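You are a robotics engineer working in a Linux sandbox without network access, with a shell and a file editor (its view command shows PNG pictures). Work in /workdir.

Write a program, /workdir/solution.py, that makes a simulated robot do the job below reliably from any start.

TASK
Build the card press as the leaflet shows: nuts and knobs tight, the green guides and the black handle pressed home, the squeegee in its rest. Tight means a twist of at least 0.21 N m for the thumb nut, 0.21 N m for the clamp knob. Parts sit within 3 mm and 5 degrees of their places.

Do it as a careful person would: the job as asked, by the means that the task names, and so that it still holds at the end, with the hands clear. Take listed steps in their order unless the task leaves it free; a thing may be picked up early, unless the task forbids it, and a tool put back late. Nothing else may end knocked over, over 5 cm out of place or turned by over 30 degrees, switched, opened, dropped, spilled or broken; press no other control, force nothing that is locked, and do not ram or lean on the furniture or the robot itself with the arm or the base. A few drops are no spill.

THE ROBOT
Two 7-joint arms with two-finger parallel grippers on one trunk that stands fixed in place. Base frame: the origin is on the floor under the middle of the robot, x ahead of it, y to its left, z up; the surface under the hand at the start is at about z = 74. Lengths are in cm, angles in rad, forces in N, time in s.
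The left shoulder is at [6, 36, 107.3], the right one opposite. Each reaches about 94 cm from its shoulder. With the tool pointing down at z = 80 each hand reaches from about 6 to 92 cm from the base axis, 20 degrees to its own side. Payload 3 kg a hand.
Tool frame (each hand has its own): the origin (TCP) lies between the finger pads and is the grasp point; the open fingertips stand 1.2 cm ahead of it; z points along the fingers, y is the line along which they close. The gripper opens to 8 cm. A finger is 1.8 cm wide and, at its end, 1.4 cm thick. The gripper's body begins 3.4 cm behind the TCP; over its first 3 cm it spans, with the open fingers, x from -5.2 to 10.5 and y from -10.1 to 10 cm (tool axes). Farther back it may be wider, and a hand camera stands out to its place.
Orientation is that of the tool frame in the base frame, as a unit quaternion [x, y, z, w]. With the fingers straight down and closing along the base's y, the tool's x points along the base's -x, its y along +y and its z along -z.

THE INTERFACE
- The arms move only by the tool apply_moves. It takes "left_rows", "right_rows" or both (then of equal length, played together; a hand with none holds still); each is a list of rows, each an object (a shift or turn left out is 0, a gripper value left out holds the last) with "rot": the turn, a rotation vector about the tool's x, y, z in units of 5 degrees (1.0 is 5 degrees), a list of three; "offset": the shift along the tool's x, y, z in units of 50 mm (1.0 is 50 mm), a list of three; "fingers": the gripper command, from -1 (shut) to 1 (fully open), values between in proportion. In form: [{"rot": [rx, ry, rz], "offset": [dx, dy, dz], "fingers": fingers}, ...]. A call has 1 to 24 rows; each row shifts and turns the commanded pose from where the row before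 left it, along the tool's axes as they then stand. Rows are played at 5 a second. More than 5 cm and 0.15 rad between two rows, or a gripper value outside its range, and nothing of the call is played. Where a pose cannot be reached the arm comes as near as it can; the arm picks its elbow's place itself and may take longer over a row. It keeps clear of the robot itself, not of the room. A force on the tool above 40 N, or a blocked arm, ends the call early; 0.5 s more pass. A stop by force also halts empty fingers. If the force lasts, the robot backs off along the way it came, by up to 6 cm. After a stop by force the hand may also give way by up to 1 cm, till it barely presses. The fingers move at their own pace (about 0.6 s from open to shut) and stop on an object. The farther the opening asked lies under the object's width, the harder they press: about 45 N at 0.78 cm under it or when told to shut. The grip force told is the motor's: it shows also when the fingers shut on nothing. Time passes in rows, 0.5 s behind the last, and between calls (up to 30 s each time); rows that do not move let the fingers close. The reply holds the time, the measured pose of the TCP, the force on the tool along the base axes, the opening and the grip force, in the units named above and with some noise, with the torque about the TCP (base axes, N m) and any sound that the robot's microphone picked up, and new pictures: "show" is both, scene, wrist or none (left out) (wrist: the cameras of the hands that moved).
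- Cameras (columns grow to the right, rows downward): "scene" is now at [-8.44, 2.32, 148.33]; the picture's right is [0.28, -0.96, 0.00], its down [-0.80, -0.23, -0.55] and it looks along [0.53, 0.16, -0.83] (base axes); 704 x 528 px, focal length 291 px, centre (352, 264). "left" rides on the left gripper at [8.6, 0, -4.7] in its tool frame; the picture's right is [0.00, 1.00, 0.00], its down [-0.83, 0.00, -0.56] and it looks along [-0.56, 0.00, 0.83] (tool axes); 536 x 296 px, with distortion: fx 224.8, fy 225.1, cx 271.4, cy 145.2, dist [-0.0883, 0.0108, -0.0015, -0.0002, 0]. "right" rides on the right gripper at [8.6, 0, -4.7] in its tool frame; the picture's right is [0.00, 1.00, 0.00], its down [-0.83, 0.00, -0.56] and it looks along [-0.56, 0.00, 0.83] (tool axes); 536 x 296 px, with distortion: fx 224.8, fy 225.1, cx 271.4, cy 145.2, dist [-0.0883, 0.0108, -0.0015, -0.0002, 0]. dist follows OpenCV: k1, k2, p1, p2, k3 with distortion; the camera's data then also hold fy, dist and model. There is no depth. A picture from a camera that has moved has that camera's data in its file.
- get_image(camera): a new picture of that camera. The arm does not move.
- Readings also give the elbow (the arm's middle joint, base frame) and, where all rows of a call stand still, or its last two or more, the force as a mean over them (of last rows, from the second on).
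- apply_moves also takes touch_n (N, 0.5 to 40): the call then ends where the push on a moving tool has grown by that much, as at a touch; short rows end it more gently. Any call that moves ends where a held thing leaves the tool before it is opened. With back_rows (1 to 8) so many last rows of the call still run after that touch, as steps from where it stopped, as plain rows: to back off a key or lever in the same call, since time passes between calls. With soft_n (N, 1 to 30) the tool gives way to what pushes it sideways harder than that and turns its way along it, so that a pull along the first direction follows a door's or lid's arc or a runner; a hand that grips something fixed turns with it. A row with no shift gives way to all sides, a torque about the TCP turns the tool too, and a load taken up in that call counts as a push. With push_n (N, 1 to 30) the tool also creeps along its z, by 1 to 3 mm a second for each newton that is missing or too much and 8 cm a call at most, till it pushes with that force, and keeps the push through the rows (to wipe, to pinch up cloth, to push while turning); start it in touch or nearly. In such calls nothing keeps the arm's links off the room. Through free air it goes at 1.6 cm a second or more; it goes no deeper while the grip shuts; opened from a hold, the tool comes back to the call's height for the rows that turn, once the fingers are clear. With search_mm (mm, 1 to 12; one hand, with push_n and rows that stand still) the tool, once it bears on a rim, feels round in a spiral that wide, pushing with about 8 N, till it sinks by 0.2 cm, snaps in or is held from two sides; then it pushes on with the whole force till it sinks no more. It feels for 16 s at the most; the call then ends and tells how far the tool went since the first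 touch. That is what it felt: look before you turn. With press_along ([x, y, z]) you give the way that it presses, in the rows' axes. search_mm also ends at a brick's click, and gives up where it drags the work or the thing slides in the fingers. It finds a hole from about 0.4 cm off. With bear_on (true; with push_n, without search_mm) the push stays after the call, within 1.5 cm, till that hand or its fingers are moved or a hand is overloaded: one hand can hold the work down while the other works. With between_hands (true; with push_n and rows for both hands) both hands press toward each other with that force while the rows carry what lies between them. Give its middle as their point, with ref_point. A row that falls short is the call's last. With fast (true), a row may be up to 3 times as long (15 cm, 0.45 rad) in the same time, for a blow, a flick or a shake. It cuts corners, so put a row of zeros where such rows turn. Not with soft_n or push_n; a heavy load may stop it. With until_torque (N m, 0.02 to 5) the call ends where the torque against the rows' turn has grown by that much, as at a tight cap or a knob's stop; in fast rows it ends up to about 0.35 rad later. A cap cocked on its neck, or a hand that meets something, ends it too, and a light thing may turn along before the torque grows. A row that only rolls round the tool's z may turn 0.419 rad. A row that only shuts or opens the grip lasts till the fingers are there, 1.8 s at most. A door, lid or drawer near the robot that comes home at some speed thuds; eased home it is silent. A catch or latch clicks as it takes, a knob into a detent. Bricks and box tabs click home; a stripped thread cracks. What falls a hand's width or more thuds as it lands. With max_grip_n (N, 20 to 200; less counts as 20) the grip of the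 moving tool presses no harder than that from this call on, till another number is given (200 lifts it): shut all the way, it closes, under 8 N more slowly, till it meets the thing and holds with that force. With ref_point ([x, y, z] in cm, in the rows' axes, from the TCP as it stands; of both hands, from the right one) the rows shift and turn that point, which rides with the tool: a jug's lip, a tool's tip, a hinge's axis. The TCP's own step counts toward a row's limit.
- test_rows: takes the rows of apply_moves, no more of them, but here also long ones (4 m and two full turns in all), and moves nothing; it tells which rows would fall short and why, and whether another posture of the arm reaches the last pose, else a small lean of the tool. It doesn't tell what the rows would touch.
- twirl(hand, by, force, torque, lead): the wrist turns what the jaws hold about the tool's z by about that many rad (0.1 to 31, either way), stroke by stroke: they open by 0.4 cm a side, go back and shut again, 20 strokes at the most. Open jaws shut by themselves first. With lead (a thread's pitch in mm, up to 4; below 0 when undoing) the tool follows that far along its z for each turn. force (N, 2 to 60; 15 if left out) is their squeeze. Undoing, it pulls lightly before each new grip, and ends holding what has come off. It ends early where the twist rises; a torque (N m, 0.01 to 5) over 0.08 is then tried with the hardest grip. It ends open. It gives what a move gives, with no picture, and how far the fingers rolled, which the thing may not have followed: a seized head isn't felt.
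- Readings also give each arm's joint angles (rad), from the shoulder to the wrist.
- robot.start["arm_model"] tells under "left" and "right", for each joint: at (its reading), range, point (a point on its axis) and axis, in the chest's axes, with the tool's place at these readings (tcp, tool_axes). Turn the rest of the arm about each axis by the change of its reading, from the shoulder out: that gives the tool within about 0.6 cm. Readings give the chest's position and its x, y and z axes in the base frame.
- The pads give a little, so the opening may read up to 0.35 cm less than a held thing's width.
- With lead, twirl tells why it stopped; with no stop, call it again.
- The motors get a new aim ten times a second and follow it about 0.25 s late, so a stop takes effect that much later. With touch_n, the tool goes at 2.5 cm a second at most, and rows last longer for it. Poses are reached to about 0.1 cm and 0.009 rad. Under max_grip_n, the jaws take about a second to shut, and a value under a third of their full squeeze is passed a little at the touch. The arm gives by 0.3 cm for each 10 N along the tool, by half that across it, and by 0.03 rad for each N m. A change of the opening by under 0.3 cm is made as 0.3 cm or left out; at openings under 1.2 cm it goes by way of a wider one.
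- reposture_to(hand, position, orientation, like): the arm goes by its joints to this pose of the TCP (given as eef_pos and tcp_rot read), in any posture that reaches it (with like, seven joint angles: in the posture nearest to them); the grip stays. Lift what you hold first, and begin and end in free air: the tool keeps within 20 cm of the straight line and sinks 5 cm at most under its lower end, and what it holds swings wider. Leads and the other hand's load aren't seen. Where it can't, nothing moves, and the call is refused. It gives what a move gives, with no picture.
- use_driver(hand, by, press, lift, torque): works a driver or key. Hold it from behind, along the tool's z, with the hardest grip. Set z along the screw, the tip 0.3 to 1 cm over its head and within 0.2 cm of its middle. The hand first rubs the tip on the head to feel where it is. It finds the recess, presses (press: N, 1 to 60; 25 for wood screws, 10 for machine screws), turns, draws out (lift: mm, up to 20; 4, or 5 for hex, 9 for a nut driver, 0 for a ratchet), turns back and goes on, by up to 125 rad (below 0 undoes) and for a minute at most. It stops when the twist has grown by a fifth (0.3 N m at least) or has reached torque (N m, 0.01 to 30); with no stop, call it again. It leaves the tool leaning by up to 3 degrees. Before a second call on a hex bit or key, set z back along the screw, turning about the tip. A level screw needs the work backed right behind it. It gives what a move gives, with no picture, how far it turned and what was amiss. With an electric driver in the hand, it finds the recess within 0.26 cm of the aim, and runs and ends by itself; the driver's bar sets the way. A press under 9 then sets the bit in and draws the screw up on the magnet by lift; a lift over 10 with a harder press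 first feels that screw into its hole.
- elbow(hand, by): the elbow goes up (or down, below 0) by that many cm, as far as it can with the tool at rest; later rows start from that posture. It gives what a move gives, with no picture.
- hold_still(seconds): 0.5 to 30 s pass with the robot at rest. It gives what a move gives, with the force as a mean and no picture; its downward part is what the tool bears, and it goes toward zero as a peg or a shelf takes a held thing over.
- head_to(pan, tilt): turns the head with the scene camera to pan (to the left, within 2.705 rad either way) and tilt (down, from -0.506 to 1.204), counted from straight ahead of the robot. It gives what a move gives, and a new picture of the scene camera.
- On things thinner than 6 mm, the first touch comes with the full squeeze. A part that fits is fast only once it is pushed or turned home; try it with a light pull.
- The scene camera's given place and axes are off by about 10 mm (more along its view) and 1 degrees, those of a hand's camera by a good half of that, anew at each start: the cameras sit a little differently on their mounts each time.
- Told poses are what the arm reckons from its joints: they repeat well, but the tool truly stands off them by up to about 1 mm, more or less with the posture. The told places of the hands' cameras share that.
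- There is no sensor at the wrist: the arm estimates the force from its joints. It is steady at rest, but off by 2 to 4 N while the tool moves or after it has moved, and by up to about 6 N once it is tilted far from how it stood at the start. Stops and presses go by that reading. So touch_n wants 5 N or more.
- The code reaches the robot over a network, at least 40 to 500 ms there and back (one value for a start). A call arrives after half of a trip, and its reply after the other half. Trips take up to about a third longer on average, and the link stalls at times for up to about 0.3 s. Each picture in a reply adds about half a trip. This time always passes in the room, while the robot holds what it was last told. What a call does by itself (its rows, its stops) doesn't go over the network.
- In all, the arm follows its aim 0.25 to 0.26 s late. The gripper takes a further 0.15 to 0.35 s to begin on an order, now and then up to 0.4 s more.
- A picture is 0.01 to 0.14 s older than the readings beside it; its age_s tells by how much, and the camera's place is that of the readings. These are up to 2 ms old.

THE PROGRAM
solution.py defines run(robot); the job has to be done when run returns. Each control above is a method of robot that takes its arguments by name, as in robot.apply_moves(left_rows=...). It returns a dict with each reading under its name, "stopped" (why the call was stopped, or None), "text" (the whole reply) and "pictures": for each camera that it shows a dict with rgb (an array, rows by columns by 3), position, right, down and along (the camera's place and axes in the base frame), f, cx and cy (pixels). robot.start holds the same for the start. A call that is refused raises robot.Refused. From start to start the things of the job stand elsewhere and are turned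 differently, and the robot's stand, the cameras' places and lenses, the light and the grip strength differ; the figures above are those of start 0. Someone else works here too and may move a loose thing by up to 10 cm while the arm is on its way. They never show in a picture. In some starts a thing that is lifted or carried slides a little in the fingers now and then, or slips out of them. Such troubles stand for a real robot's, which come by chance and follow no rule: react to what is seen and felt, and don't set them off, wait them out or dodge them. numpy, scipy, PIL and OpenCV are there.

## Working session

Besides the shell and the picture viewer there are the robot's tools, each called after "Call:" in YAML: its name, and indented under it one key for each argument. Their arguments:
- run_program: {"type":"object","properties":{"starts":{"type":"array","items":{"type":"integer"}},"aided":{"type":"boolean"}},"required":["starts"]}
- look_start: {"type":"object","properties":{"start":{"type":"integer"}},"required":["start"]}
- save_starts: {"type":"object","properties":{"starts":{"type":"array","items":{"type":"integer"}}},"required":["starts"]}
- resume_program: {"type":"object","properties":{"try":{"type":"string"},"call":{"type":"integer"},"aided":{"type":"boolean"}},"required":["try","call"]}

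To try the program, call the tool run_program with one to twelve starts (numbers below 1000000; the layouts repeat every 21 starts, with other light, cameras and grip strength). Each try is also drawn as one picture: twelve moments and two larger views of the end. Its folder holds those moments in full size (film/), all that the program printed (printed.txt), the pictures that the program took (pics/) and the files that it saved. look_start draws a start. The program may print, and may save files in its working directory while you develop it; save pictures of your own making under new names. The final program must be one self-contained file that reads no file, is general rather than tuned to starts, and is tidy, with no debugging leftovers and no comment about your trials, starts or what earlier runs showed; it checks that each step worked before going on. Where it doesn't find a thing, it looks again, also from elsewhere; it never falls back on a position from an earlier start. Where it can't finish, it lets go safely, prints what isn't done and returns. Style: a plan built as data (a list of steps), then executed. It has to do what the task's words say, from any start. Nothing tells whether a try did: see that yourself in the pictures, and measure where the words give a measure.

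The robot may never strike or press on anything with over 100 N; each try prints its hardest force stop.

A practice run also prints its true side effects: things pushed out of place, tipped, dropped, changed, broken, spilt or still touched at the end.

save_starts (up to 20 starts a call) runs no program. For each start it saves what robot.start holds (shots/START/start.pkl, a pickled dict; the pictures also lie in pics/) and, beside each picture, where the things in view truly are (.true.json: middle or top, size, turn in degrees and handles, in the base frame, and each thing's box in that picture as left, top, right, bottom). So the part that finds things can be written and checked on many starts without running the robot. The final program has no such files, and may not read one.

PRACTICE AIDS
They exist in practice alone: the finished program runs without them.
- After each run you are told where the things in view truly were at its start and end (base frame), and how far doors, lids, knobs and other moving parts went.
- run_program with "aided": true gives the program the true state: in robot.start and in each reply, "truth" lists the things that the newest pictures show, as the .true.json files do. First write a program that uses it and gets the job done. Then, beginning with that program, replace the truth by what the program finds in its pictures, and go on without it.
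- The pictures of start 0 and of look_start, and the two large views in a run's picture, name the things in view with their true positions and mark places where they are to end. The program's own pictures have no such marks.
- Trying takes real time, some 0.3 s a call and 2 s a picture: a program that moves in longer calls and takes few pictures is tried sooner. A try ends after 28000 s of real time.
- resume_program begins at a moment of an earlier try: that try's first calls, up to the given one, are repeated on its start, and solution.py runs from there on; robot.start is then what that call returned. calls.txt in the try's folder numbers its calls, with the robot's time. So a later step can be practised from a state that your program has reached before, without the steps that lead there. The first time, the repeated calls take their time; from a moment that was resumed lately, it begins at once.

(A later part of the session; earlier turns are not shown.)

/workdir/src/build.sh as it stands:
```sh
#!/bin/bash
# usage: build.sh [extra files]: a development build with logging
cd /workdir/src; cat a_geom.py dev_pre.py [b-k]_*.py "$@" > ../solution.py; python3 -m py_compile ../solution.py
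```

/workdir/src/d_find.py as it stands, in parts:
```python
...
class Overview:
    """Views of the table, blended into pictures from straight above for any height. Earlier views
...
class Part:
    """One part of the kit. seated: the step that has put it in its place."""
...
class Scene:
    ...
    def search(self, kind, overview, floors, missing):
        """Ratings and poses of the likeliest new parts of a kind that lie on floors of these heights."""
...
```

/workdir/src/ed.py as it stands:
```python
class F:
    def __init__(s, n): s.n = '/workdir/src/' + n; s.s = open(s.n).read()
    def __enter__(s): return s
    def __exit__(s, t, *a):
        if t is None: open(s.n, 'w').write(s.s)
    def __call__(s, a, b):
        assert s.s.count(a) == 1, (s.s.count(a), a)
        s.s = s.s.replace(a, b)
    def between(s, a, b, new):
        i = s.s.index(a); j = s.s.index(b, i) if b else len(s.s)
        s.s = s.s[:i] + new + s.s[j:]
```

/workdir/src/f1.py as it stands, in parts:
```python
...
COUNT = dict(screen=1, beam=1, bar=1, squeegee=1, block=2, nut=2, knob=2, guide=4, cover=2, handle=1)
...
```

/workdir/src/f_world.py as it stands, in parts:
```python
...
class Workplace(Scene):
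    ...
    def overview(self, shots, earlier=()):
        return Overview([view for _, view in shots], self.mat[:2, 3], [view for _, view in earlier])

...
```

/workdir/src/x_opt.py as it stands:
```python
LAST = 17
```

```bash
cd /workdir/src && cat dev_pre.py x_run.py x_inj.py sb.sh lg.sh res.py st.py vf.py t12.py m1.py p1.py t1.py off.py
```

```text
import pickle as _pk, time as _tm, os as _os
np.set_printoptions(precision=2, suppress=True, linewidth=220)
_D = dict(n=0, calls=0, t0=_tm.time(), clock=0, log=None, truth={})
def dbg(*a):
    if _D['log'] is None: _D['log'] = open('log.txt', 'w', buffering=1) if __name__ != '__main__' and not _os.environ.get('OFFLINE') else __import__('sys').stdout
    print('[%d %.0f %.0f]' % (_D['calls'], _D['clock'], _tm.time() - _D['t0']), *[round(float(x), 2) if isinstance(x, (float, np.floating)) else x for x in a], file=_D['log'])
def dbg_view(arm, picture, reply):
    if _os.environ.get('OFFLINE'): return
    _os.makedirs('views', exist_ok=True)
    arm.view.n = _D['n']; _D['truth'] = reply.get('truth') or []
    p = dict(picture); p['png'] = cv2.imencode('.png', p.pop('rgb'))[1]
    _pk.dump(dict(picture=p, hand=arm.hand, tool=arm.pose, width=arm.width, correction=arm.correction, truth=reply.get('truth'), mount=arm.mount), open('views/%03d.pkl' % _D['n'], 'wb'))
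    _D['n'] += 1
def dbg_call(arm, what, options):
    _D['calls'] += 1
    lines = arm.text.split('\n')
    for l in lines:
        if l.startswith('clock'): _D['clock'] = float(l.split(':')[1])
    extra = [l for l in lines if not l.startswith(('clock', 'left_', 'right_', 'chest', 'head', 'left joints', 'right joints'))]
    dbg('   ', arm.hand[0], what, {k: round(float(v), 2) if isinstance(v, float) else v for k, v in options.items() if v is not None and k != 'show'} or '', 'v%d' % (_D['n'] - 1) if 'show' in options else '', arm.pose[:3, 3], 'e', arm.pose[:3, 3] - arm.aim[:3, 3], turn_vector(arm.pose @ inverse(arm.aim)).round(1), 'F', arm.force.round(0), 'T', arm.torque, 'w', arm.width, round(arm.squeeze), 'J%.0f/%.0f/%.0f' % tuple(arm.joints[:3]), *extra)
def dbg_save(name, data):
    if not _os.environ.get('OFFLINE'): _pk.dump(data, open(name + '.pkl', 'wb'))
def P(at):
    return '%s tilt %.1f/%.0f yaw %.1f' % (at[:3, 3], angle(at[:3, 2], Z), heading(at[:3, 2]), heading(at[:3, 0]))
_ALT = []
def dbg_alt(score, at):
    if _os.environ.get('OFFLINE'): _ALT.append((score, at))
def dbg_plan(h, arm, grasp, costs, tools, at):
    g = h.kind.grasps[grasp]
    dbg('plan', h.kind.name, P(at), '->', HANDS[arm], 'cost %.1f direct %.1f' % (costs.min(), h.direct[arm, grasp]), 'grasp', g[:3, 3], 'off %.0f w %.1f' % (angle(g[:3, 2], -Z), h.kind.widths[grasp]), 'tooltilt %.0f yaw %.0f' % (tilt(tools[arm, grasp]), heading(-tools[arm, grasp][:3, 0])))
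_FITS = []
def dbg_fit(label, kind, at, views, score):
    if at is not None:
        _FITS.append((label, kind.name, at, [v.n for v in views], score, _D['calls'])); dbg_save('fits', _FITS)
def dbg_measure(w, part, score, at, views, others):
    dbg_fit('measure', part.kind, at if at is not None else part.pose, views, score)
    if at is None: return dbg('measure', part.kind.name, 'nothing')
    dbg('measure', part.kind.name, score, np.array([rating(part.kind, at, [v], others) for v in views]), P(at), 'moved', (at - part.pose)[:3, 3], 'mid', carry(at, part.kind.middle))
def dbg_grip(arm, at, score, view, scores):
    dbg_fit('grip', arm.load.kind, at, [view], score)
    g = inverse(arm.pose) @ at
    dbg('grip', arm.load.kind.name, scores, g[:3, 3], 'change', (g - arm.grip)[:3, 3], turn_vector(g @ inverse(arm.grip)).round(1))
def dbg_checkpoint(w, number):
    state = dict(number=number, calls=_D['calls'], n=_D['n'], base=w.base, mat=w.mat, leaflet=w.leaflet, parts=[(p.kind.name, p.pose, p.last_seen, p.seated and 1 + [s is p.seated for s in _PLAN].index(True)) for p in w.parts],
                 arms=[dict(correction=a.correction, white=a.white, mounts=[np.mean(a.mounts, 0)] * 20, mount=a.mount, aim=a.aim) for a in w.arms], model=(w.robot.start['arm_model'], w.robot.start['chest position']))
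    state['survey'] = [v.n for _, v in w.first_survey]; state['dir'] = _D.get('dir', _os.getcwd())
    dbg_save('ck%d' % number, state); dbg_save('base', (w.base, [a.correction for a in w.arms])); dbg('=== STEP', number, _PLAN[number].name)
def dbg_restore(w):
    state = _pk.loads(__import__('base64').b64decode(_RESUME))
    w.set_fixtures(state['mat'], state['leaflet']); w.set_base(state['base']); _D['calls'] = state['calls']
    w.parts = [Part(KINDS[n], p, l, s and _PLAN[s - 1]) for n, p, l, s in state['parts']]
    for a, d in zip(w.arms, state['arms']): a.__dict__.update(d)
    w.first_survey = []; _D['dir'] = state.get('dir')
    for n in state.get('survey', []):
        d = _pk.load(open('%s/views/%03d.pkl' % (state['dir'], n), 'rb')); p = dict(d['picture']); p['rgb'] = cv2.imdecode(p['png'], 1); a = w.arms[HANDS.index(d['hand'])]
        w.first_survey.append((a, View(p, a.correction, [s.moved(d['tool']) for s in finger_solids(d['width'], 0.15)], a.white))); w.first_survey[-1][1].n = n
def dbg_true(name, near):
    t = [t for t in _D['truth'] if name in t['name']]
    return min(t, key=lambda t: length(np.subtract(t['centre'], near))) if t else {}
def dbg_keys(reply):
    if 'strokes' in reply['text']: dbg('keys', [k for k in reply if not k.startswith(('left', 'right', 'chest'))])


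_build, _prepare, _run = Builder.build, Builder.prepare, run
def _b(self, step):
    number = [s is step for s in _PLAN].index(True)
    if _D.get('step') != number: dbg_checkpoint(self, number)
    _D['step'] = number; _D['w'] = self
    _build(self, step)
def _p(self, plan):
    if self.robot.start['clock'] > 1: dbg_restore(self)
    else: _prepare(self, _PLAN)
Builder.build, Builder.prepare, _PLAN = _b, _p, list(PLAN)
def run(robot):
    first = 0
    if robot.start['clock'] > 1:
        state = _pk.loads(__import__('base64').b64decode(_RESUME)); first = state['number']
        robot.start.setdefault('arm_model', state['model'][0]); robot.start.setdefault('chest position', state['model'][1])
    PLAN[:] = _PLAN[first:LAST]
    global print
    print = lambda *a, _print=print, **k: _print(*a, **k) if 'file' in k or a[0] != 'In place:' else None
    _run(robot)


import random as _rn
_travel = Arm.travel
def _t(self, target, heights, width=None):
    key = _D.get('step'); done = _D.setdefault('injected', set())
    rng = _D.setdefault('rng', _rn.Random(SEED + int(1e4 * abs(self.robot.start['left_eef_pos'][0]))))
    if self.load and key not in done and rng.random() < CHANCE.get(self.load.kind.name, CHANCE['']):
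        done.add(key)
        poses = paced(self.route(target, heights, self.width), 16)
        k = rng.randrange(len(poses)); first = max(0, k - 19)
        self.play(poses[:first]); rows = []
        for p in poses[first:k + 3]:
            step = difference(self.aim, p) / 5; self.aim = p
            rows.append({"offset": step[:3].round(6).tolist(), "rot": step[3:].round(6).tolist()})
        rows[k - first]['fingers'] = float(min(1, (self.width + 3) / 4 - 1))
        self.read(self.robot.apply_moves(**{f"{self.hand}_rows": rows})); dbg_call(self, len(rows), {}); self.aim = self.pose
        self.open_to(min(8, self.width + 1)); self.move(shifted(self.aim, 4 * Z)); self.open_to(0)
        dbg('INJECT', self.load.kind.name, '%d/%d' % (k, len(poses)), (inverse(_D['w'].base) @ self.pose @ self.grip)[:3, 3])
        raise Setback('the injected drop')
    return _travel(self, target, heights, width)
Arm.travel = _t
#!/bin/bash
# sb.sh NNN: setbacks with call numbers
for d in /workdir/runs/$1_start*; do n=$(grep -c SETBACK $d/log.txt); [ $n -gt 0 ] && { echo "== ${d##*/}"; grep -h "SETBACK\|=== STEP\|INJECT" $d/log.txt | awk '/STEP/{s=$0;next}{if(s!="")print s; s=""; print}' | sed -e 's/^\[\([0-9]*\) [^]]*\] */\1 /' -e 's/SETBACK the //' -e 's/=== STEP/#/' -e 's/[a-z]* hand did not get there: stopped.*left the tool.*/DROP/' | cut -c1-70 | uniq -f1 -c | sed -e 's/^ *1 //' -e 's/^ *\([0-9]*\) \([0-9]\)/\1x \2/' | tr '\n' '|' | sed -e 's/|\([0-9]* #\)/\n\1/g'; echo; }; done
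#!/bin/bash
# lg.sh RUN from_call to_call [all]: compact log
awk -v a=$2 -v b=$3 '{n=substr($1,2)+0} n>=a && n<=b' /workdir/runs/$1/log.txt | { if [ -z "$4" ]; then grep -v "^\S* \S* \S*     [lr] \(elbow\|[0-9]\)[^sh]*\(width[^sh]*\)\?$" | grep -v " elbow "; else cat; fi; } | sed -e 's/^\[\([0-9]*\) [^]]*\] */\1 /' -e 's/ T \[[^]]*\]//' -e 's/stopped in row \([0-9]*\) ([a-z]* hand)/stop\1/' -e 's/; the commanded pose.*//' -e 's/the force on the tool changed by as much as was asked/touch/' -e 's/stops so far.*//' -e 's/  */ /g' | cut -c1-${W:-200}
import sys, base64, pickle
# usage: res.py run step [LAST]: writes x_opt.py for resuming
d = open('/workdir/runs/%s/ck%s.pkl' % (sys.argv[1], sys.argv[2]), 'rb').read()
open('x_opt.py', 'w').write('LAST = %s\n_RESUME = %r\n' % (sys.argv[3] if len(sys.argv) > 3 else 17, base64.b64encode(d)))
print('call', pickle.loads(d)['calls'])
import sys, re, glob, collections, numpy as np
np.set_printoptions(precision=2, suppress=True, linewidth=200)
ins = collections.defaultdict(list); res = collections.defaultdict(list); tw = []
def vec(l): return [float(x) for x in re.search(r'\] \D*\[([^\]]*)\]', l).group(1).split()]
for f in sorted(glob.glob('/workdir/runs/%s_*/log.txt' % sys.argv[1])):
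    name = None; k = f.split('start')[1].split('/')[0]; t = []
    for l in open(f):
        if '=== STEP' in l:
            if t: tw.append('%s:%s %s' % (k, name[0], ' '.join(t))); t = []
            name = l.split()[-1]
        if '] inserted' in l: ins[name].append(vec(l))
        if '] RESULT' in l: res[name].append(vec(l))
        if ' twirl {' in l:
            m = re.search(r'rolled: (\S+) strokes: \d+(.*)', l); t.append('%.0f' % float(m.group(1)) + m.group(2).replace(' stopped: the twist at the wrist rose to the torque asked for', '*')[:80])
for n in ins:
    print(n, 'z:', ' '.join('%.2f' % v for v in sorted(np.array(ins[n])[:, 2])).replace('0.', '.'))
    if res[n]: r = np.array(res[n]); print('     result mean', r.mean(0), 'max', abs(r).max(0))
print(' | '.join(tw))
from off import *
# usage: vf.py run first_call last_call [label] [size]
run = sys.argv[1]; a, b = int(sys.argv[2]), int(sys.argv[3]); lab = sys.argv[4] if len(sys.argv) > 4 else ''; size = int(sys.argv[5]) if len(sys.argv) > 5 else 240
ims = []
for label, name, at, ns, score, call in pickle.load(open('/workdir/runs/%s/fits.pkl' % run, 'rb')):
    if a <= call <= b and lab in label + name:
        for n in ns: ims.append(tag(crop(loadview(run, n), KINDS[name].shape, at, size), '%d %s v%d %.2f' % (call, label[:1], n, score)))
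grid(ims[:48], min(len(ims), 1500 // size), 'a')
from off import *
ims=[]
for a in sys.argv[1:]:
    run,call=a.split(':')
    for label, name, at, ns, score, c in pickle.load(open('/workdir/runs/%s/fits.pkl' % run, 'rb')):
        if c==int(call):
            for n in ns: ims.append(tag(crop(loadview(run, n), KINDS[name].shape, at, 240), '%s %d v%d %.2f' % (run[9:],c, n, score)))
grid(ims,6,'a')
from off import *
import time
def mosaic(views, xs, ys, z):
    cell = xs[1]-xs[0]
    total = np.zeros((len(xs), len(ys), 4), np.float32)
    for view in views:
        rows, cols = (np.flatnonzero(abs(a - c) < 19) for a, c in zip((xs, ys), view.eye + 4*unit(view.pose[:3,2]*[1,1,0])))
        if len(rows) < 8 or len(cols) < 8: continue
        pts = np.stack([*np.meshgrid(xs[rows], ys[cols], indexing='ij'), np.full((len(rows), len(cols)), z)], -1)
        px = view.project(pts)
        free = np.zeros(view.rgb.shape[:2], np.uint8); free[1:-1,1:-1] = 1
        for s in view.hand_solids: cv2.fillConvexPoly(free, cv2.convexHull(view.project(s.corners).astype(np.int32)), 0)
        wt = np.clip((cv2.distanceTransform(free, cv2.DIST_L2, 3)-3) / 25, 0, 1) ** 2
        w = view.sample(px, wt).clip(0) * np.exp(-(length(pts[..., :2] - view.eye[:2]) / 7) ** 2)
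        total[rows[0]:rows[-1]+1, cols[0]:cols[-1]+1] += np.dstack([view.sample(px) / view.white, np.ones(w.shape)]) * w[..., None]
    return total[..., :3] / (total[..., 3:] + 1e-12)
def whiten(base, V):
    g = np.stack(np.meshgrid(np.arange(-10, 7.), np.arange(-12, 13.), [0]), -1).reshape(-1, 3)
    pts = carry(base, g); W = {}
    for h in HANDS:
        per = [np.median(v.sample(v.project(pts[v.shows(pts)])[None])[0], 0) for v in V[2:14] if v.hand == h]
        W[h] = np.median(per, 0)
    for v in V: v.white = W[v.hand]
    return W
if __name__ == '__main__':
  ims = []
  for k in map(int, sys.argv[1:]):
    base, corr, V = loadrun(RUNS[k]); print(k, whiten(base, V))
    t = time.time(); m = mosaic(V[14:], base[0,3] + np.arange(-21, 36, .125), base[1,3] + np.arange(-58, 54, .125), 76); print(time.time() - t)
    ims.append(tag(m[::-1, ::-1] ** .8 * 220, k))
  grid(ims, 2, 'a')
from off import *
import solution, time
GOALS = dict(block=[pose([10.5, s * 10.5, .97]) for s in (1, -1)], beam=[pose([9.2, 0, 1.0])], cover=[pose([10.5, s * 10.5, 2.39]) for s in (1, -1)], nut=[pose([12.6, s * 10.5, 3.83]) for s in (1, -1)],
  guide=[pose(h + [0, 0, .2]) for h in GUIDE_HOLES], screen=[pose([-.9, 0, 1.2])], bar=[pose([7.9, 0, 2.44], turn(Z * 90))], knob=[pose([7.9, s * 5.5, 4.08]) for s in (1, -1)], handle=[pose([-7.9, 0, 4])], squeegee=[pose([-13, 0, 3.7])])
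class Fake:
    def __init__(s, k): s.start = pickle.load(open('/workdir/shots/%d/start.pkl' % k, 'rb'))
def work(k):
    t0 = time.time(); out = []
    if not VERBOSE: solution.dbg = lambda *a: 0
    base, leaf, found = pickle.load(open('/workdir/v/layout%d.pkl' % k, 'rb'))
    w = Workplace(Fake(k)); w.set_fixtures(base, leaf); w.parts = [Part(KINDS[n], a) for n, a, _ in found]
    for p in w.parts:
        s = w.settled(p.kind, p.pose)
        if angle(s[:3, 2], p.pose[:3, 2]) < 4 and p.kind.name != 'squeegee': p.pose = s
    for name, goals in GOALS.items():
        for goal in goals:
            kind = KINDS[name]; H = Handling(w, kind, base @ goal, w.heights())
            part = min([p for p in w.parts if p.kind is kind and not p.seated], key=lambda p: H.first_grasp(p.pose, w.heights(p))[0]); txt = ''
            for n in range(5):
                cost, arm, tool, width = H.first_grasp(part.pose, w.heights(part))
                exact = cost < np.inf
                if not exact: cost, arm, tool, width = rough_grasp(w.arms, kind, part.pose, w.heights(part)); txt += '!rough(%.0f w%.1f)' % (cost, width)
                if cost == np.inf: txt += '!!NOGRASP(%s d%.0f)' % (P(inverse(base) @ part.pose), H.direct.min()); break
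                if opening(tool, width, w.heights(part)) < width + .5: txt += '~'
                txt += '%s%.0f' % (arm.hand[0].upper(), tilt(tool)); arm.grip = inverse(tool) @ part.pose; arm.width = width; arm.source = part.pose; part.pose = None
                if exact and H.goal_tool(arm) is not None: break
                t = H.resting_place(arm, not exact)
                if t is arm.source: txt += '!!NOREST'; break
                txt += '>%.0f,' % tilt(t @ inverse(arm.grip)); part.pose = w.settled(kind, t)
            else: txt += '!!LOOP'
            part.pose = base @ goal; part.seated = True; out.append(name[:2] + ':' + txt)
    return '%d (%.0fs) ' % (k, time.time() - t0) + ' '.join(out)
if __name__ == '__main__':
    VERBOSE = len(sys.argv) == 2
    from multiprocessing import Pool
    for o in Pool(2).imap(work, list(map(int, sys.argv[1:])) or list(RUNS)): print(o)
from off import *
import solution
# re-run 'measure' on stored fits
def world(run, step):
    ck = pickle.load(open('/workdir/runs/%s/ck%s.pkl' % (run, step), 'rb'))
    w = Scene(); w.set_fixtures(pickle.load(open('/workdir/runs/%s/ck0.pkl' % run, 'rb'))['base'], ck['leaflet']); w.set_base(ck['base']); w.parts = [Part(KINDS[n], *r) for n, *r in ck['parts']]
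    return w, ck
if __name__ == '__main__':
    run = '015_start0'; w, ck = world(run, 16)
    for ns in ([197, 198], [199, 200], [201, 202]):
        vs = [loadview(run, n) for n in ns]
        for v in vs: v.white = ck['arms'][0]['white']
        part = [p for p in w.parts if p.kind.name == 'squeegee'][0]
        goal = w.base @ pose([-13, 0, 3.7]); solution._ALT.clear()
        s, at = w.best_fit(part.kind, [goal], vs, w.solids(part))
        for s, a in solution._ALT: print('%.2f' % s, difference(goal, nearest_alike(part.kind, a, goal)))
        print()
import os, sys, pickle, glob, json
os.environ['OFFLINE']='1'
sys.path.insert(0,'/workdir')
from solution import *
def loadview(run, n, corr=None):
    d = pickle.load(open('/workdir/runs/%s/views/%03d.pkl' % (run, n), 'rb'))
    p = dict(d['picture']); p['rgb'] = cv2.imdecode(p['png'], 1)
    c = d['correction'] if corr is None else corr[HANDS.index(d['hand'])]
    v = View(p, c, [s.moved(d['tool']) for s in finger_solids(d['width'], 0.15)])
    v.raw = p['rgb']; v.tool = d['tool']; v.hand = d['hand']; v.truth = d['truth']; v.n = n; v.width = d['width']; v.mount = d['mount']
    return v
def loadrun(run):
    base, corr = pickle.load(open('/workdir/runs/%s/base.pkl' % run, 'rb'))[:2]
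    n = len(glob.glob('/workdir/runs/%s/views/*.pkl' % run))
    if os.path.exists('/workdir/runs/%s/ck0.pkl' % run): n = 33; base = pickle.load(open('/workdir/runs/%s/ck0.pkl' % run, 'rb'))['base']
    return base, corr, [loadview(run, k, corr) for k in range(n)]
def grid(ims, cols, name=None):
    h = max(i.shape[0] for i in ims); w = max(i.shape[1] for i in ims)
    rows = -(-len(ims) // cols); out = np.zeros((rows * h, cols * w, 3), np.uint8)
    for k, i in enumerate(ims):
        i = np.clip(i, 0, 255).astype(np.uint8)
        if i.ndim == 2: i = np.dstack([i] * 3)
        out[k // cols * h:k // cols * h + i.shape[0], k % cols * w:k % cols * w + i.shape[1]] = i
    if name: cv2.imwrite('/workdir/v/%s.png' % name, out[..., ::-1])
    return out
def tag(im, text, at=(3, 14), col=(255, 255, 0)):
    im = np.ascontiguousarray(np.clip(im, 0, 255).astype(np.uint8))
    cv2.putText(im, str(text), at, 0, 0.45, (0, 0, 0), 3); cv2.putText(im, str(text), at, 0, 0.45, col, 1); return im
def draw(im, view, shape, at, s=1, col=(255, 0, 255), origin=(0, 0)):
    index, _ = shape.seen_from(carry(inverse(at), view.eye))
    pts = carry(at, shape.points[index]); pts = pts[view.shows(pts)] if len(pts) else pts
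    for x, y in (view.project(pts) - origin + 0.5) * s:
        cv2.circle(im, (int(x), int(y)), 0 if s < 3 else 1, col, -1)
    return im
def crop(view, shape, at, size=200, col=(255, 0, 255), more=()):
    px = view.project(carry(at, shape.corners)); c = (px.min(0) + px.max(0)) / 2; r = int(max((px.max(0) - px.min(0)).max() * 0.7, 12))
    o = c.astype(int) - r; s = size / (2 * r)
    im = cv2.warpAffine(view.raw, np.array([[s, 0, (0.5 - o[0]) * s - .5], [0, s, (0.5 - o[1]) * s - .5]]), (size, size), flags=cv2.INTER_CUBIC)
    for sh, a, cl in [(shape, at, col), *more]: draw(im, view, sh, a, s, cl, o)
    return im
RUNS = {k: ('009_start%d' if k < 12 else '010_start%d') % k for k in range(21)}; RUNS.update({12: '011_start12', 17: '015_start17'})
def truth(views):
    out = {}
    for v in views:
        for t in v.truth or []: out[(t['name'], tuple(t['centre']))] = t
    return list(out.values())
```

```bash
cd /workdir/src && export OMP_NUM_THREADS=1 OPENBLAS_NUM_THREADS=1 && python3 - <<'E'
from ed import F
with F('f1.py') as r:
    r("ov = S.overview(views)", "ov = Overview(views, S.mat[:2, 3])")
    r("S.search(kind, ov, [S.table + 0.6], COUNT[name])", "S.search(kind, ov, [S.table + 0.6], [Part(kind) for _ in range(COUNT[name])])")
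E
./build.sh x_run.py x_opt.py && time python3 f1.py 2>&1 | tail -90
```

```text
== 0 leaflet [22.55 -2.41 -2.9 ] tilt 0.0/-104 yaw -0.0 score 0.39 34s
== 1 leaflet [22.55  2.05 -2.9 ] tilt 0.0/-109 yaw 4.3 score 0.46 38s
!! guide 3 sc 0.39 [0.21] col 0.94 err [ 0.07 -0.03  0.05] tilt 96/96 2.8s
!! cover 2 sc 0.41 [0.21] col 0.88 err [10.29 14.62  0.59] tilt 63/0 6.4s
== 2 leaflet [24.42 -2.03 -2.9 ] tilt 0.0/-153 yaw -2.3 score 0.41 43s
== 3 leaflet [19.38  0.41 -2.9 ] tilt 0.0/112 yaw -1.7 score 0.44 41s
!! guide 3 sc 0.31 [0.29] col 0.77 err [ 0.1  -0.01  0.1 ] tilt 114/114 3.1s
!! cover 2 sc 0.39 [] col 0.77 err [-17.68  27.2    5.85] tilt 96/0 4.8s
== 4 leaflet [24.39  0.26 -2.9 ] tilt 0.0/-107 yaw -0.0 score 0.45 38s
!! guide 3 sc 0.39 [0.2] col 0.87 err [-0.18  0.04  0.15] tilt 114/114 2.9s
!! cover 1 sc 0.67 [0.65] col 0.91 err [-0.01 -0.07  0.03] tilt 0/0 5.3s
== 5 leaflet [22.13 -0.89 -2.9 ] tilt 0.0/-108 yaw 7.0 score 0.53 35s
== 6 leaflet [22.68  0.77 -2.9 ] tilt 0.0/124 yaw -2.3 score 0.57 33s
!! cover 2 sc 0.50 [0.11] col 0.90 err [-18.63  36.97   2.68] tilt 97/0 4.6s
== 7 leaflet [23.52  0.06 -2.9 ] tilt 0.0/-56 yaw -0.7 score 0.41 32s
!! cover 2 sc 0.51 [0.12] col 0.85 err [-26.38  44.24   2.83] tilt 96/17 4.7s
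== 8 leaflet [21.37 -1.5  -2.9 ] tilt 0.0/142 yaw 2.7 score 0.45 28s
!! cover 1 sc 0.66 [0.66] col 0.92 err [ 0.01 -0.07  0.02] tilt 18/18 3.7s
== 9 leaflet [23.87 -1.53 -2.9 ] tilt 0.0/-105 yaw 2.2 score 0.40 33s
== 10 leaflet [19.48 -0.25 -2.9 ] tilt 0.0/97 yaw 0.0 score 0.41 32s
!! cover 1 sc 0.73 [0.73] col 0.93 err [-0.01 -0.1   0.05] tilt 0/0 4.0s
== 11 leaflet [24.57  1.53 -2.9 ] tilt 0.0/120 yaw -5.6 score 0.58 33s
!! cover 0 sc 0.81 [0.81] col 0.94 err [-0.01  0.06  0.06] tilt 0/0 3.6s
== 12 leaflet [24.31  0.91 -2.9 ] tilt 0.0/36 yaw 2.8 score 0.45 30s
!! cover 2 sc 0.45 [0.19] col 0.87 err [22.24 12.04  0.33] tilt 64/0 5.3s
== 13 leaflet [23.87 -2.19 -2.9 ] tilt 0.0/111 yaw 3.5 score 0.58 31s
== 14 leaflet [19.77  2.1  -2.9 ] tilt 0.0/104 yaw -1.1 score 0.56 32s
!! cover 0 sc 0.82 [0.82] col 0.92 err [-0.01 -0.    0.08] tilt 0/0 4.3s
== 15 leaflet [21.32 -0.39 -2.9 ] tilt 0.0/-107 yaw 1.6 score 0.43 31s
!! cover 1 sc 0.68 [0.68] col 0.87 err [-0.04  0.    0.14] tilt 16/16 4.1s
== 16 leaflet [24.61  2.89 -2.9 ] tilt 0.0/157 yaw -3.4 score 0.57 32s
== 17 leaflet [22.79 -0.41 -2.9 ] tilt 0.0/114 yaw -2.2 score 0.47 32s
!! cover 0 sc 0.88 [0.83] col 0.94 err [-0.01 -0.    0.05] tilt 180/0 5.1s
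== 18 leaflet [23.62 -2.62 -2.9 ] tilt 0.0/-118 yaw 2.2 score 0.52 30s
== 19 leaflet [24.2  -2.61 -2.9 ] tilt 0.0/-101 yaw 1.7 score 0.43 32s
== 20 leaflet [20.57  1.35 -2.9 ] tilt 0.0/-165 yaw -5.4 score 0.49 30s
real	6m3.590s
user	11m30.189s
sys	0m6.226s
```

View /workdir/v/a.png

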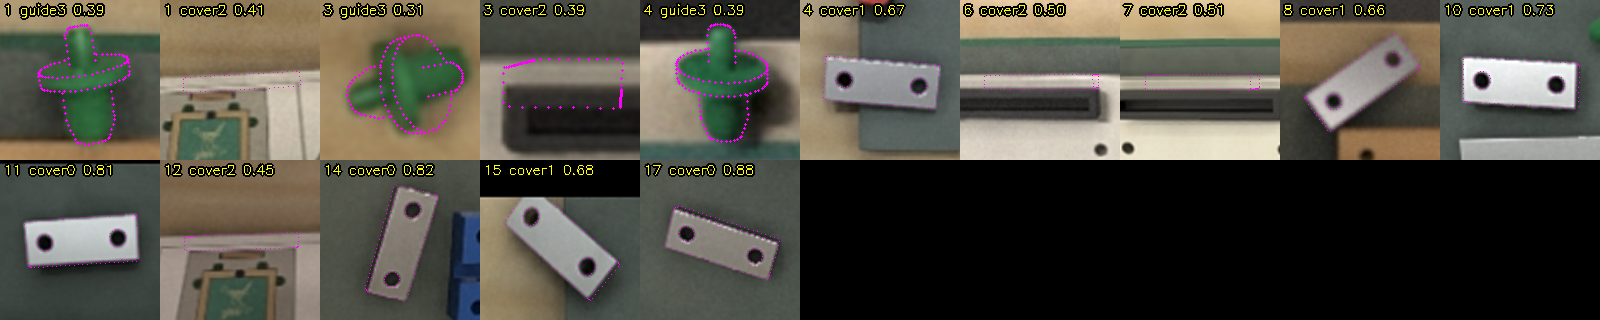

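```bash
cd /workdir/src && export OMP_NUM_THREADS=1 OPENBLAS_NUM_THREADS=1 && cat t8.py t13.py; time python3 p1.py 2>&1 | cut -c1-260 | tail -22
```

```text
from t1 import *
import re, solution
# all track events again
for k in (1,2,3,4,5,8,15):
    run='016_start%d'%k; lines=open('/workdir/runs/%s/log.txt'%run).read().split('\n'); ns=[]; step=None; out=[]
    fits=pickle.load(open('/workdir/runs/%s/fits.pkl'%run,'rb')); prev=''
    for l in lines:
        m=re.search(r' v(\d+) ',l)
        if m: ns.append(int(m[1]))
        if '=== STEP' in l: step=int(l.split()[-2]); w,ck=world(run,step)
        if 'SETBACK' in l: break
        if '] track' in l and '] grip' in prev:
            v=loadview(run,ns[-1]); f=[f for f in fits if f[0]=='grip' and f[3]==[ns[-1]]][0]
            v.hand_solids+=[s.moved(f[2]) for s in KINDS[f[1]].shape.solids]
            others=[s for p in w.parts if p.seated for s in p.solids()]
            sh=Trace(v,BASE,w.base,1.5,others).share
            fs=[fit(BASE,w.base,[v],r,(.3,.3,.01,1e-3,1e-3,.3),others) for r in ((3,2,1.5),(9,6,4,3,2,1.5))]
            sc=[edge_score(BASE,b,[v],others) for b in fs]
            d=length(difference(*fs)[:2])
            out.append('%d:%.2f/%.2f'%(step,sh,max(sc))+('(%.2f %.2f d%.2f)'%(*sc,d) if d>0.03 else ''))
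        prev=l
    print(k,' '.join(out).replace('0.','.'))
from t1 import *
import collections
R=collections.defaultdict(list)
for run in sorted(glob.glob('/workdir/runs/017_*')):
    run=run.split('/')[-1]; fits=pickle.load(open('/workdir/runs/%s/fits.pkl'%run,'rb'))
    cks=[(pickle.load(open(f,'rb'))['calls'],int(f.split('ck')[-1][:-4])) for f in glob.glob('/workdir/runs/%s/ck*.pkl'%run)]
    for label,name,at,ns,score,call in fits:
        k=KINDS[name]
        if label!='measure' or k.vivid or len(ns)!=2: continue
        step=max(s for c,s in cks if c<call); w,ck=world(run,step)
        others=w.fixtures+[s for p in w.parts if p.pose is not None and (p.kind is not k or length((p.pose-at)[:3,3])>3) for s in p.solids()]
        vs=[loadview(run,n) for n in ns]
        for v in vs: v.white=ck['arms'][HANDS.index(v.hand)]['white']
        ts=[Trace(v,k.shape,at,1.5,others) for v in vs]
        ax=np.ptp(k.shape.corners,axis=0).argmax()
        g=np.concatenate([abs(k.shape.tangents[t.index,ax])>0.9 for t in ts]); s=np.concatenate([t.support for t in ts]); e=np.concatenate([t.extent for t in ts])
        a,b=s[g].sum()/(e[g].sum()+1),s[~g].sum()/(e[~g].sum()+1)
        c=colour_score(k,at,vs,others)
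        if run=='017_start12' and 166<call: print(call,name,np.array([score,a,b,c]))
        else: R[name].append((s.sum()/e.sum(),a,b,c))
for n,r in R.items(): r=np.array(r); print(n,len(r),'min',r.min(0),'10%',np.percentile(r,10,axis=0),'med',np.median(r,0))
0 (11s) bl:L0 bl:L19 be:L0 co:L0 co:L10 nu:L0 nu:L0 gu:L2>2,L48 gu:R20>44,R48 gu:L14>44,R48 gu:L20>14,R44>22,R48 sc:L0 ba:L0 kn:L0 kn:L0 ha:L0 sq:L10
1 (11s) bl:L0 bl:L0 be:L10 co:L0 co:R0 nu:L0 nu:R0 gu:R26>18,R48 gu:R44>22,R48 gu:~L20>48,R48 gu:~L14>14,L44>22,R48 sc:L0 ba:R0 kn:L19 kn:R30>46,R50>33,L0 ha:R0 sq:L10
2 (10s) bl:L0 bl:L0 be:L0 co:L0 co:R0 nu:L0 nu:L0 gu:R44>22,R48 gu:R44>22,R48 gu:~L20>48,R48 gu:R15>6,L44>22,R48 sc:L0 ba:L0 kn:R0 kn:R0 ha:~L0 sq:L29
3 (11s) bl:L0 bl:L0 be:L0 co:L0 co:R0 nu:L0 nu:L45 gu:L44>22,R48 gu:R34>28,R48 gu:L34>28,R48 gu:!rough(6 w2.7)R0>0,R44>22,R48 sc:L0 ba:R0 kn:R0 kn:R0 ha:L0 sq:L0
4 (11s) bl:L0 bl:L0 be:L0 co:L0 co:R0 nu:L0 nu:L0 gu:L31>22,L48 gu:R44>22,R48 gu:R34>28,R48 gu:R14>44,R48 sc:L0 ba:L5 kn:L0 kn:R0>0,L0 ha:L0 sq:L0
5 (12s) bl:L0 bl:L4 be:L0 co:L0 co:L0 nu:L0 nu:R50>26,L0 gu:R34>32,R48 gu:L28>42,R48 gu:R15>6,L44>22,R48 gu:!rough(6 w2.6)L0>0,R44>22,R48 sc:L0 ba:R0 kn:L0 kn:L23>30,L0 ha:R0 sq:L10
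6 (10s) bl:L0 bl:~L0 be:L0 co:L0 co:L5 nu:L0 nu:L12 gu:L1 gu:R11>2,R48 gu:R44>22,R48 gu:~L20>48,R48 sc:L0 ba:R6 kn:L0 kn:R30>46,L0 ha:R0 sq:L20
7 (10s) bl:L0 bl:R30 be:L0 co:L0 co:R16 nu:L0 nu:L0 gu:L14>18,L48 gu:R34>28,R48 gu:R24>42,R48 gu:L32>48,R48 sc:L0 ba:L0 kn:L0 kn:R0 ha:L0 sq:L9
8 (16s) bl:L0 bl:!rough(15 w4.4)R30>30,L10 be:L0 co:L10 co:L11 nu:L0 nu:R0>0,L0 gu:R44>22,L48 gu:L34>28,L48 gu:L34>28,R48 gu:L44>22,R48 sc:L0 ba:R10>10,L0 kn:R0>0,L0 kn:R0>0,L0 ha:R0>0,L0 sq:L0
9 (11s) bl:L0 bl:R10 be:L0 co:L0 co:R0 nu:L0 nu:R0 gu:R2>2,R48 gu:L16>32,R48 gu:L24>34,R48 gu:R34>32,R48 sc:L0 ba:R0 kn:L0 kn:L0 ha:R0 sq:L20
10 (11s) bl:L0 bl:R0 be:L0 co:L0 co:L0 nu:L0 nu:L50 gu:R2>2,R48 gu:L44>22,R48 gu:L34>28,R48 gu:R20>44,R48 sc:L0 ba:R0 kn:L0 kn:L0 ha:R0 sq:L19
11 (11s) bl:L0 bl:L0 be:L0 co:L0 co:R0 nu:L0 nu:R14 gu:R34>28,R48 gu:L24>34,R48 gu:L28>42,R48 gu:~L20>48,R48 sc:L0 ba:L0 kn:L0 kn:R30>46,R50>33,L0 ha:L0 sq:L9
12 (11s) bl:L0 bl:R15 be:L0 co:L0 co:L0 nu:L0 nu:L0 gu:L13>22,R48 gu:R44>22,R48 gu:L34>32,R48 gu:R14>48,R48 sc:L0 ba:L0 kn:L0 kn:~L0 ha:L0 sq:L30
13 (11s) bl:L0 bl:R15 be:L0 co:L0 co:L0 nu:L0 nu:R0 gu:L44>22,L48 gu:R24>34,R48 gu:L24>34,R48 gu:L20>48,R48 sc:L0 ba:L0 kn:L0 kn:L0 ha:R0 sq:L20
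14 (11s) bl:L0 bl:L0 be:L0 co:L0 co:L0 nu:L0 nu:R13 gu:R17>14,L48 gu:L24>34,R48 gu:~R14>44,R48 gu:~L20>48,R48 sc:L0 ba:L0 kn:L0 kn:L10 ha:~R0 sq:L19
15 (11s) bl:L0 bl:L0 be:L0 co:L12 co:R0 nu:L0 nu:~L0 gu:R44>22,L48 gu:R34>28,L48 gu:R34>28,R48 gu:R20>48,R48 sc:L0 ba:L0 kn:L0 kn:L0 ha:R0 sq:L0
16 (12s) bl:L0 bl:R0 be:L0 co:L10 co:R0 nu:L0 nu:R0 gu:L11>2,R48 gu:R44>22,R48 gu:R34>28,R48 gu:R4>4,R44>22,R48 sc:L0 ba:R0 kn:L0 kn:R0 ha:L0 sq:L1
17 (12s) bl:L0 bl:L13 be:L0 co:L0 co:R8 nu:L0 nu:L0 gu:L34>28,R48 gu:R44>22,R48 gu:L32>48,R48 gu:R20>14,R44>22,R48 sc:L0 ba:R0 kn:L0 kn:R27>30,L0 ha:R0 sq:L2
18 (13s) bl:L0 bl:L50>33,L0 be:L0 co:L0 co:R16 nu:L0 nu:L0 gu:R34>28,L48 gu:L34>28,L48 gu:L34>32,R48 gu:R34>32,R48 sc:L0 ba:R0>0,L0 kn:R0>0,L0 kn:R10>10,L0 ha:L0 sq:L1
19 (12s) bl:L0 bl:L0 be:L0 co:L0 co:L9 nu:L0 nu:R11>0,L0 gu:L34>28,L48 gu:L34>28,L48 gu:L28>42,R48 gu:L15>6,R44>22,R48 sc:L0 ba:L6 kn:L9 kn:L10 ha:L0 sq:L1
20 (12s) bl:L0 bl:L0 be:L0 co:L0 co:R4 nu:L0 nu:L0 gu:R34>28,L48 gu:L37>32,L48 gu:L14>44,L48 gu:L28>4,L44>22,L48 sc:L0 ba:L10 kn:L0 kn:R25>20,L0 ha:L0 sq:L1
real	2m4.535s
user	3m56.580s
sys	0m0.975s
```

```bash
cd /workdir/src && printf "LAST = 17\nSEED = 1\nCHANCE = {'': 0.22, 'cover': 0.5, 'beam': 0.5, 'screen': 0.4, 'bar': 0.5, 'squeegee': 0.5, 'guide': 0.06}\n" > x_opt.py && ./build.sh x_run.py x_inj.py x_opt.py
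```

```text
(no output)
```

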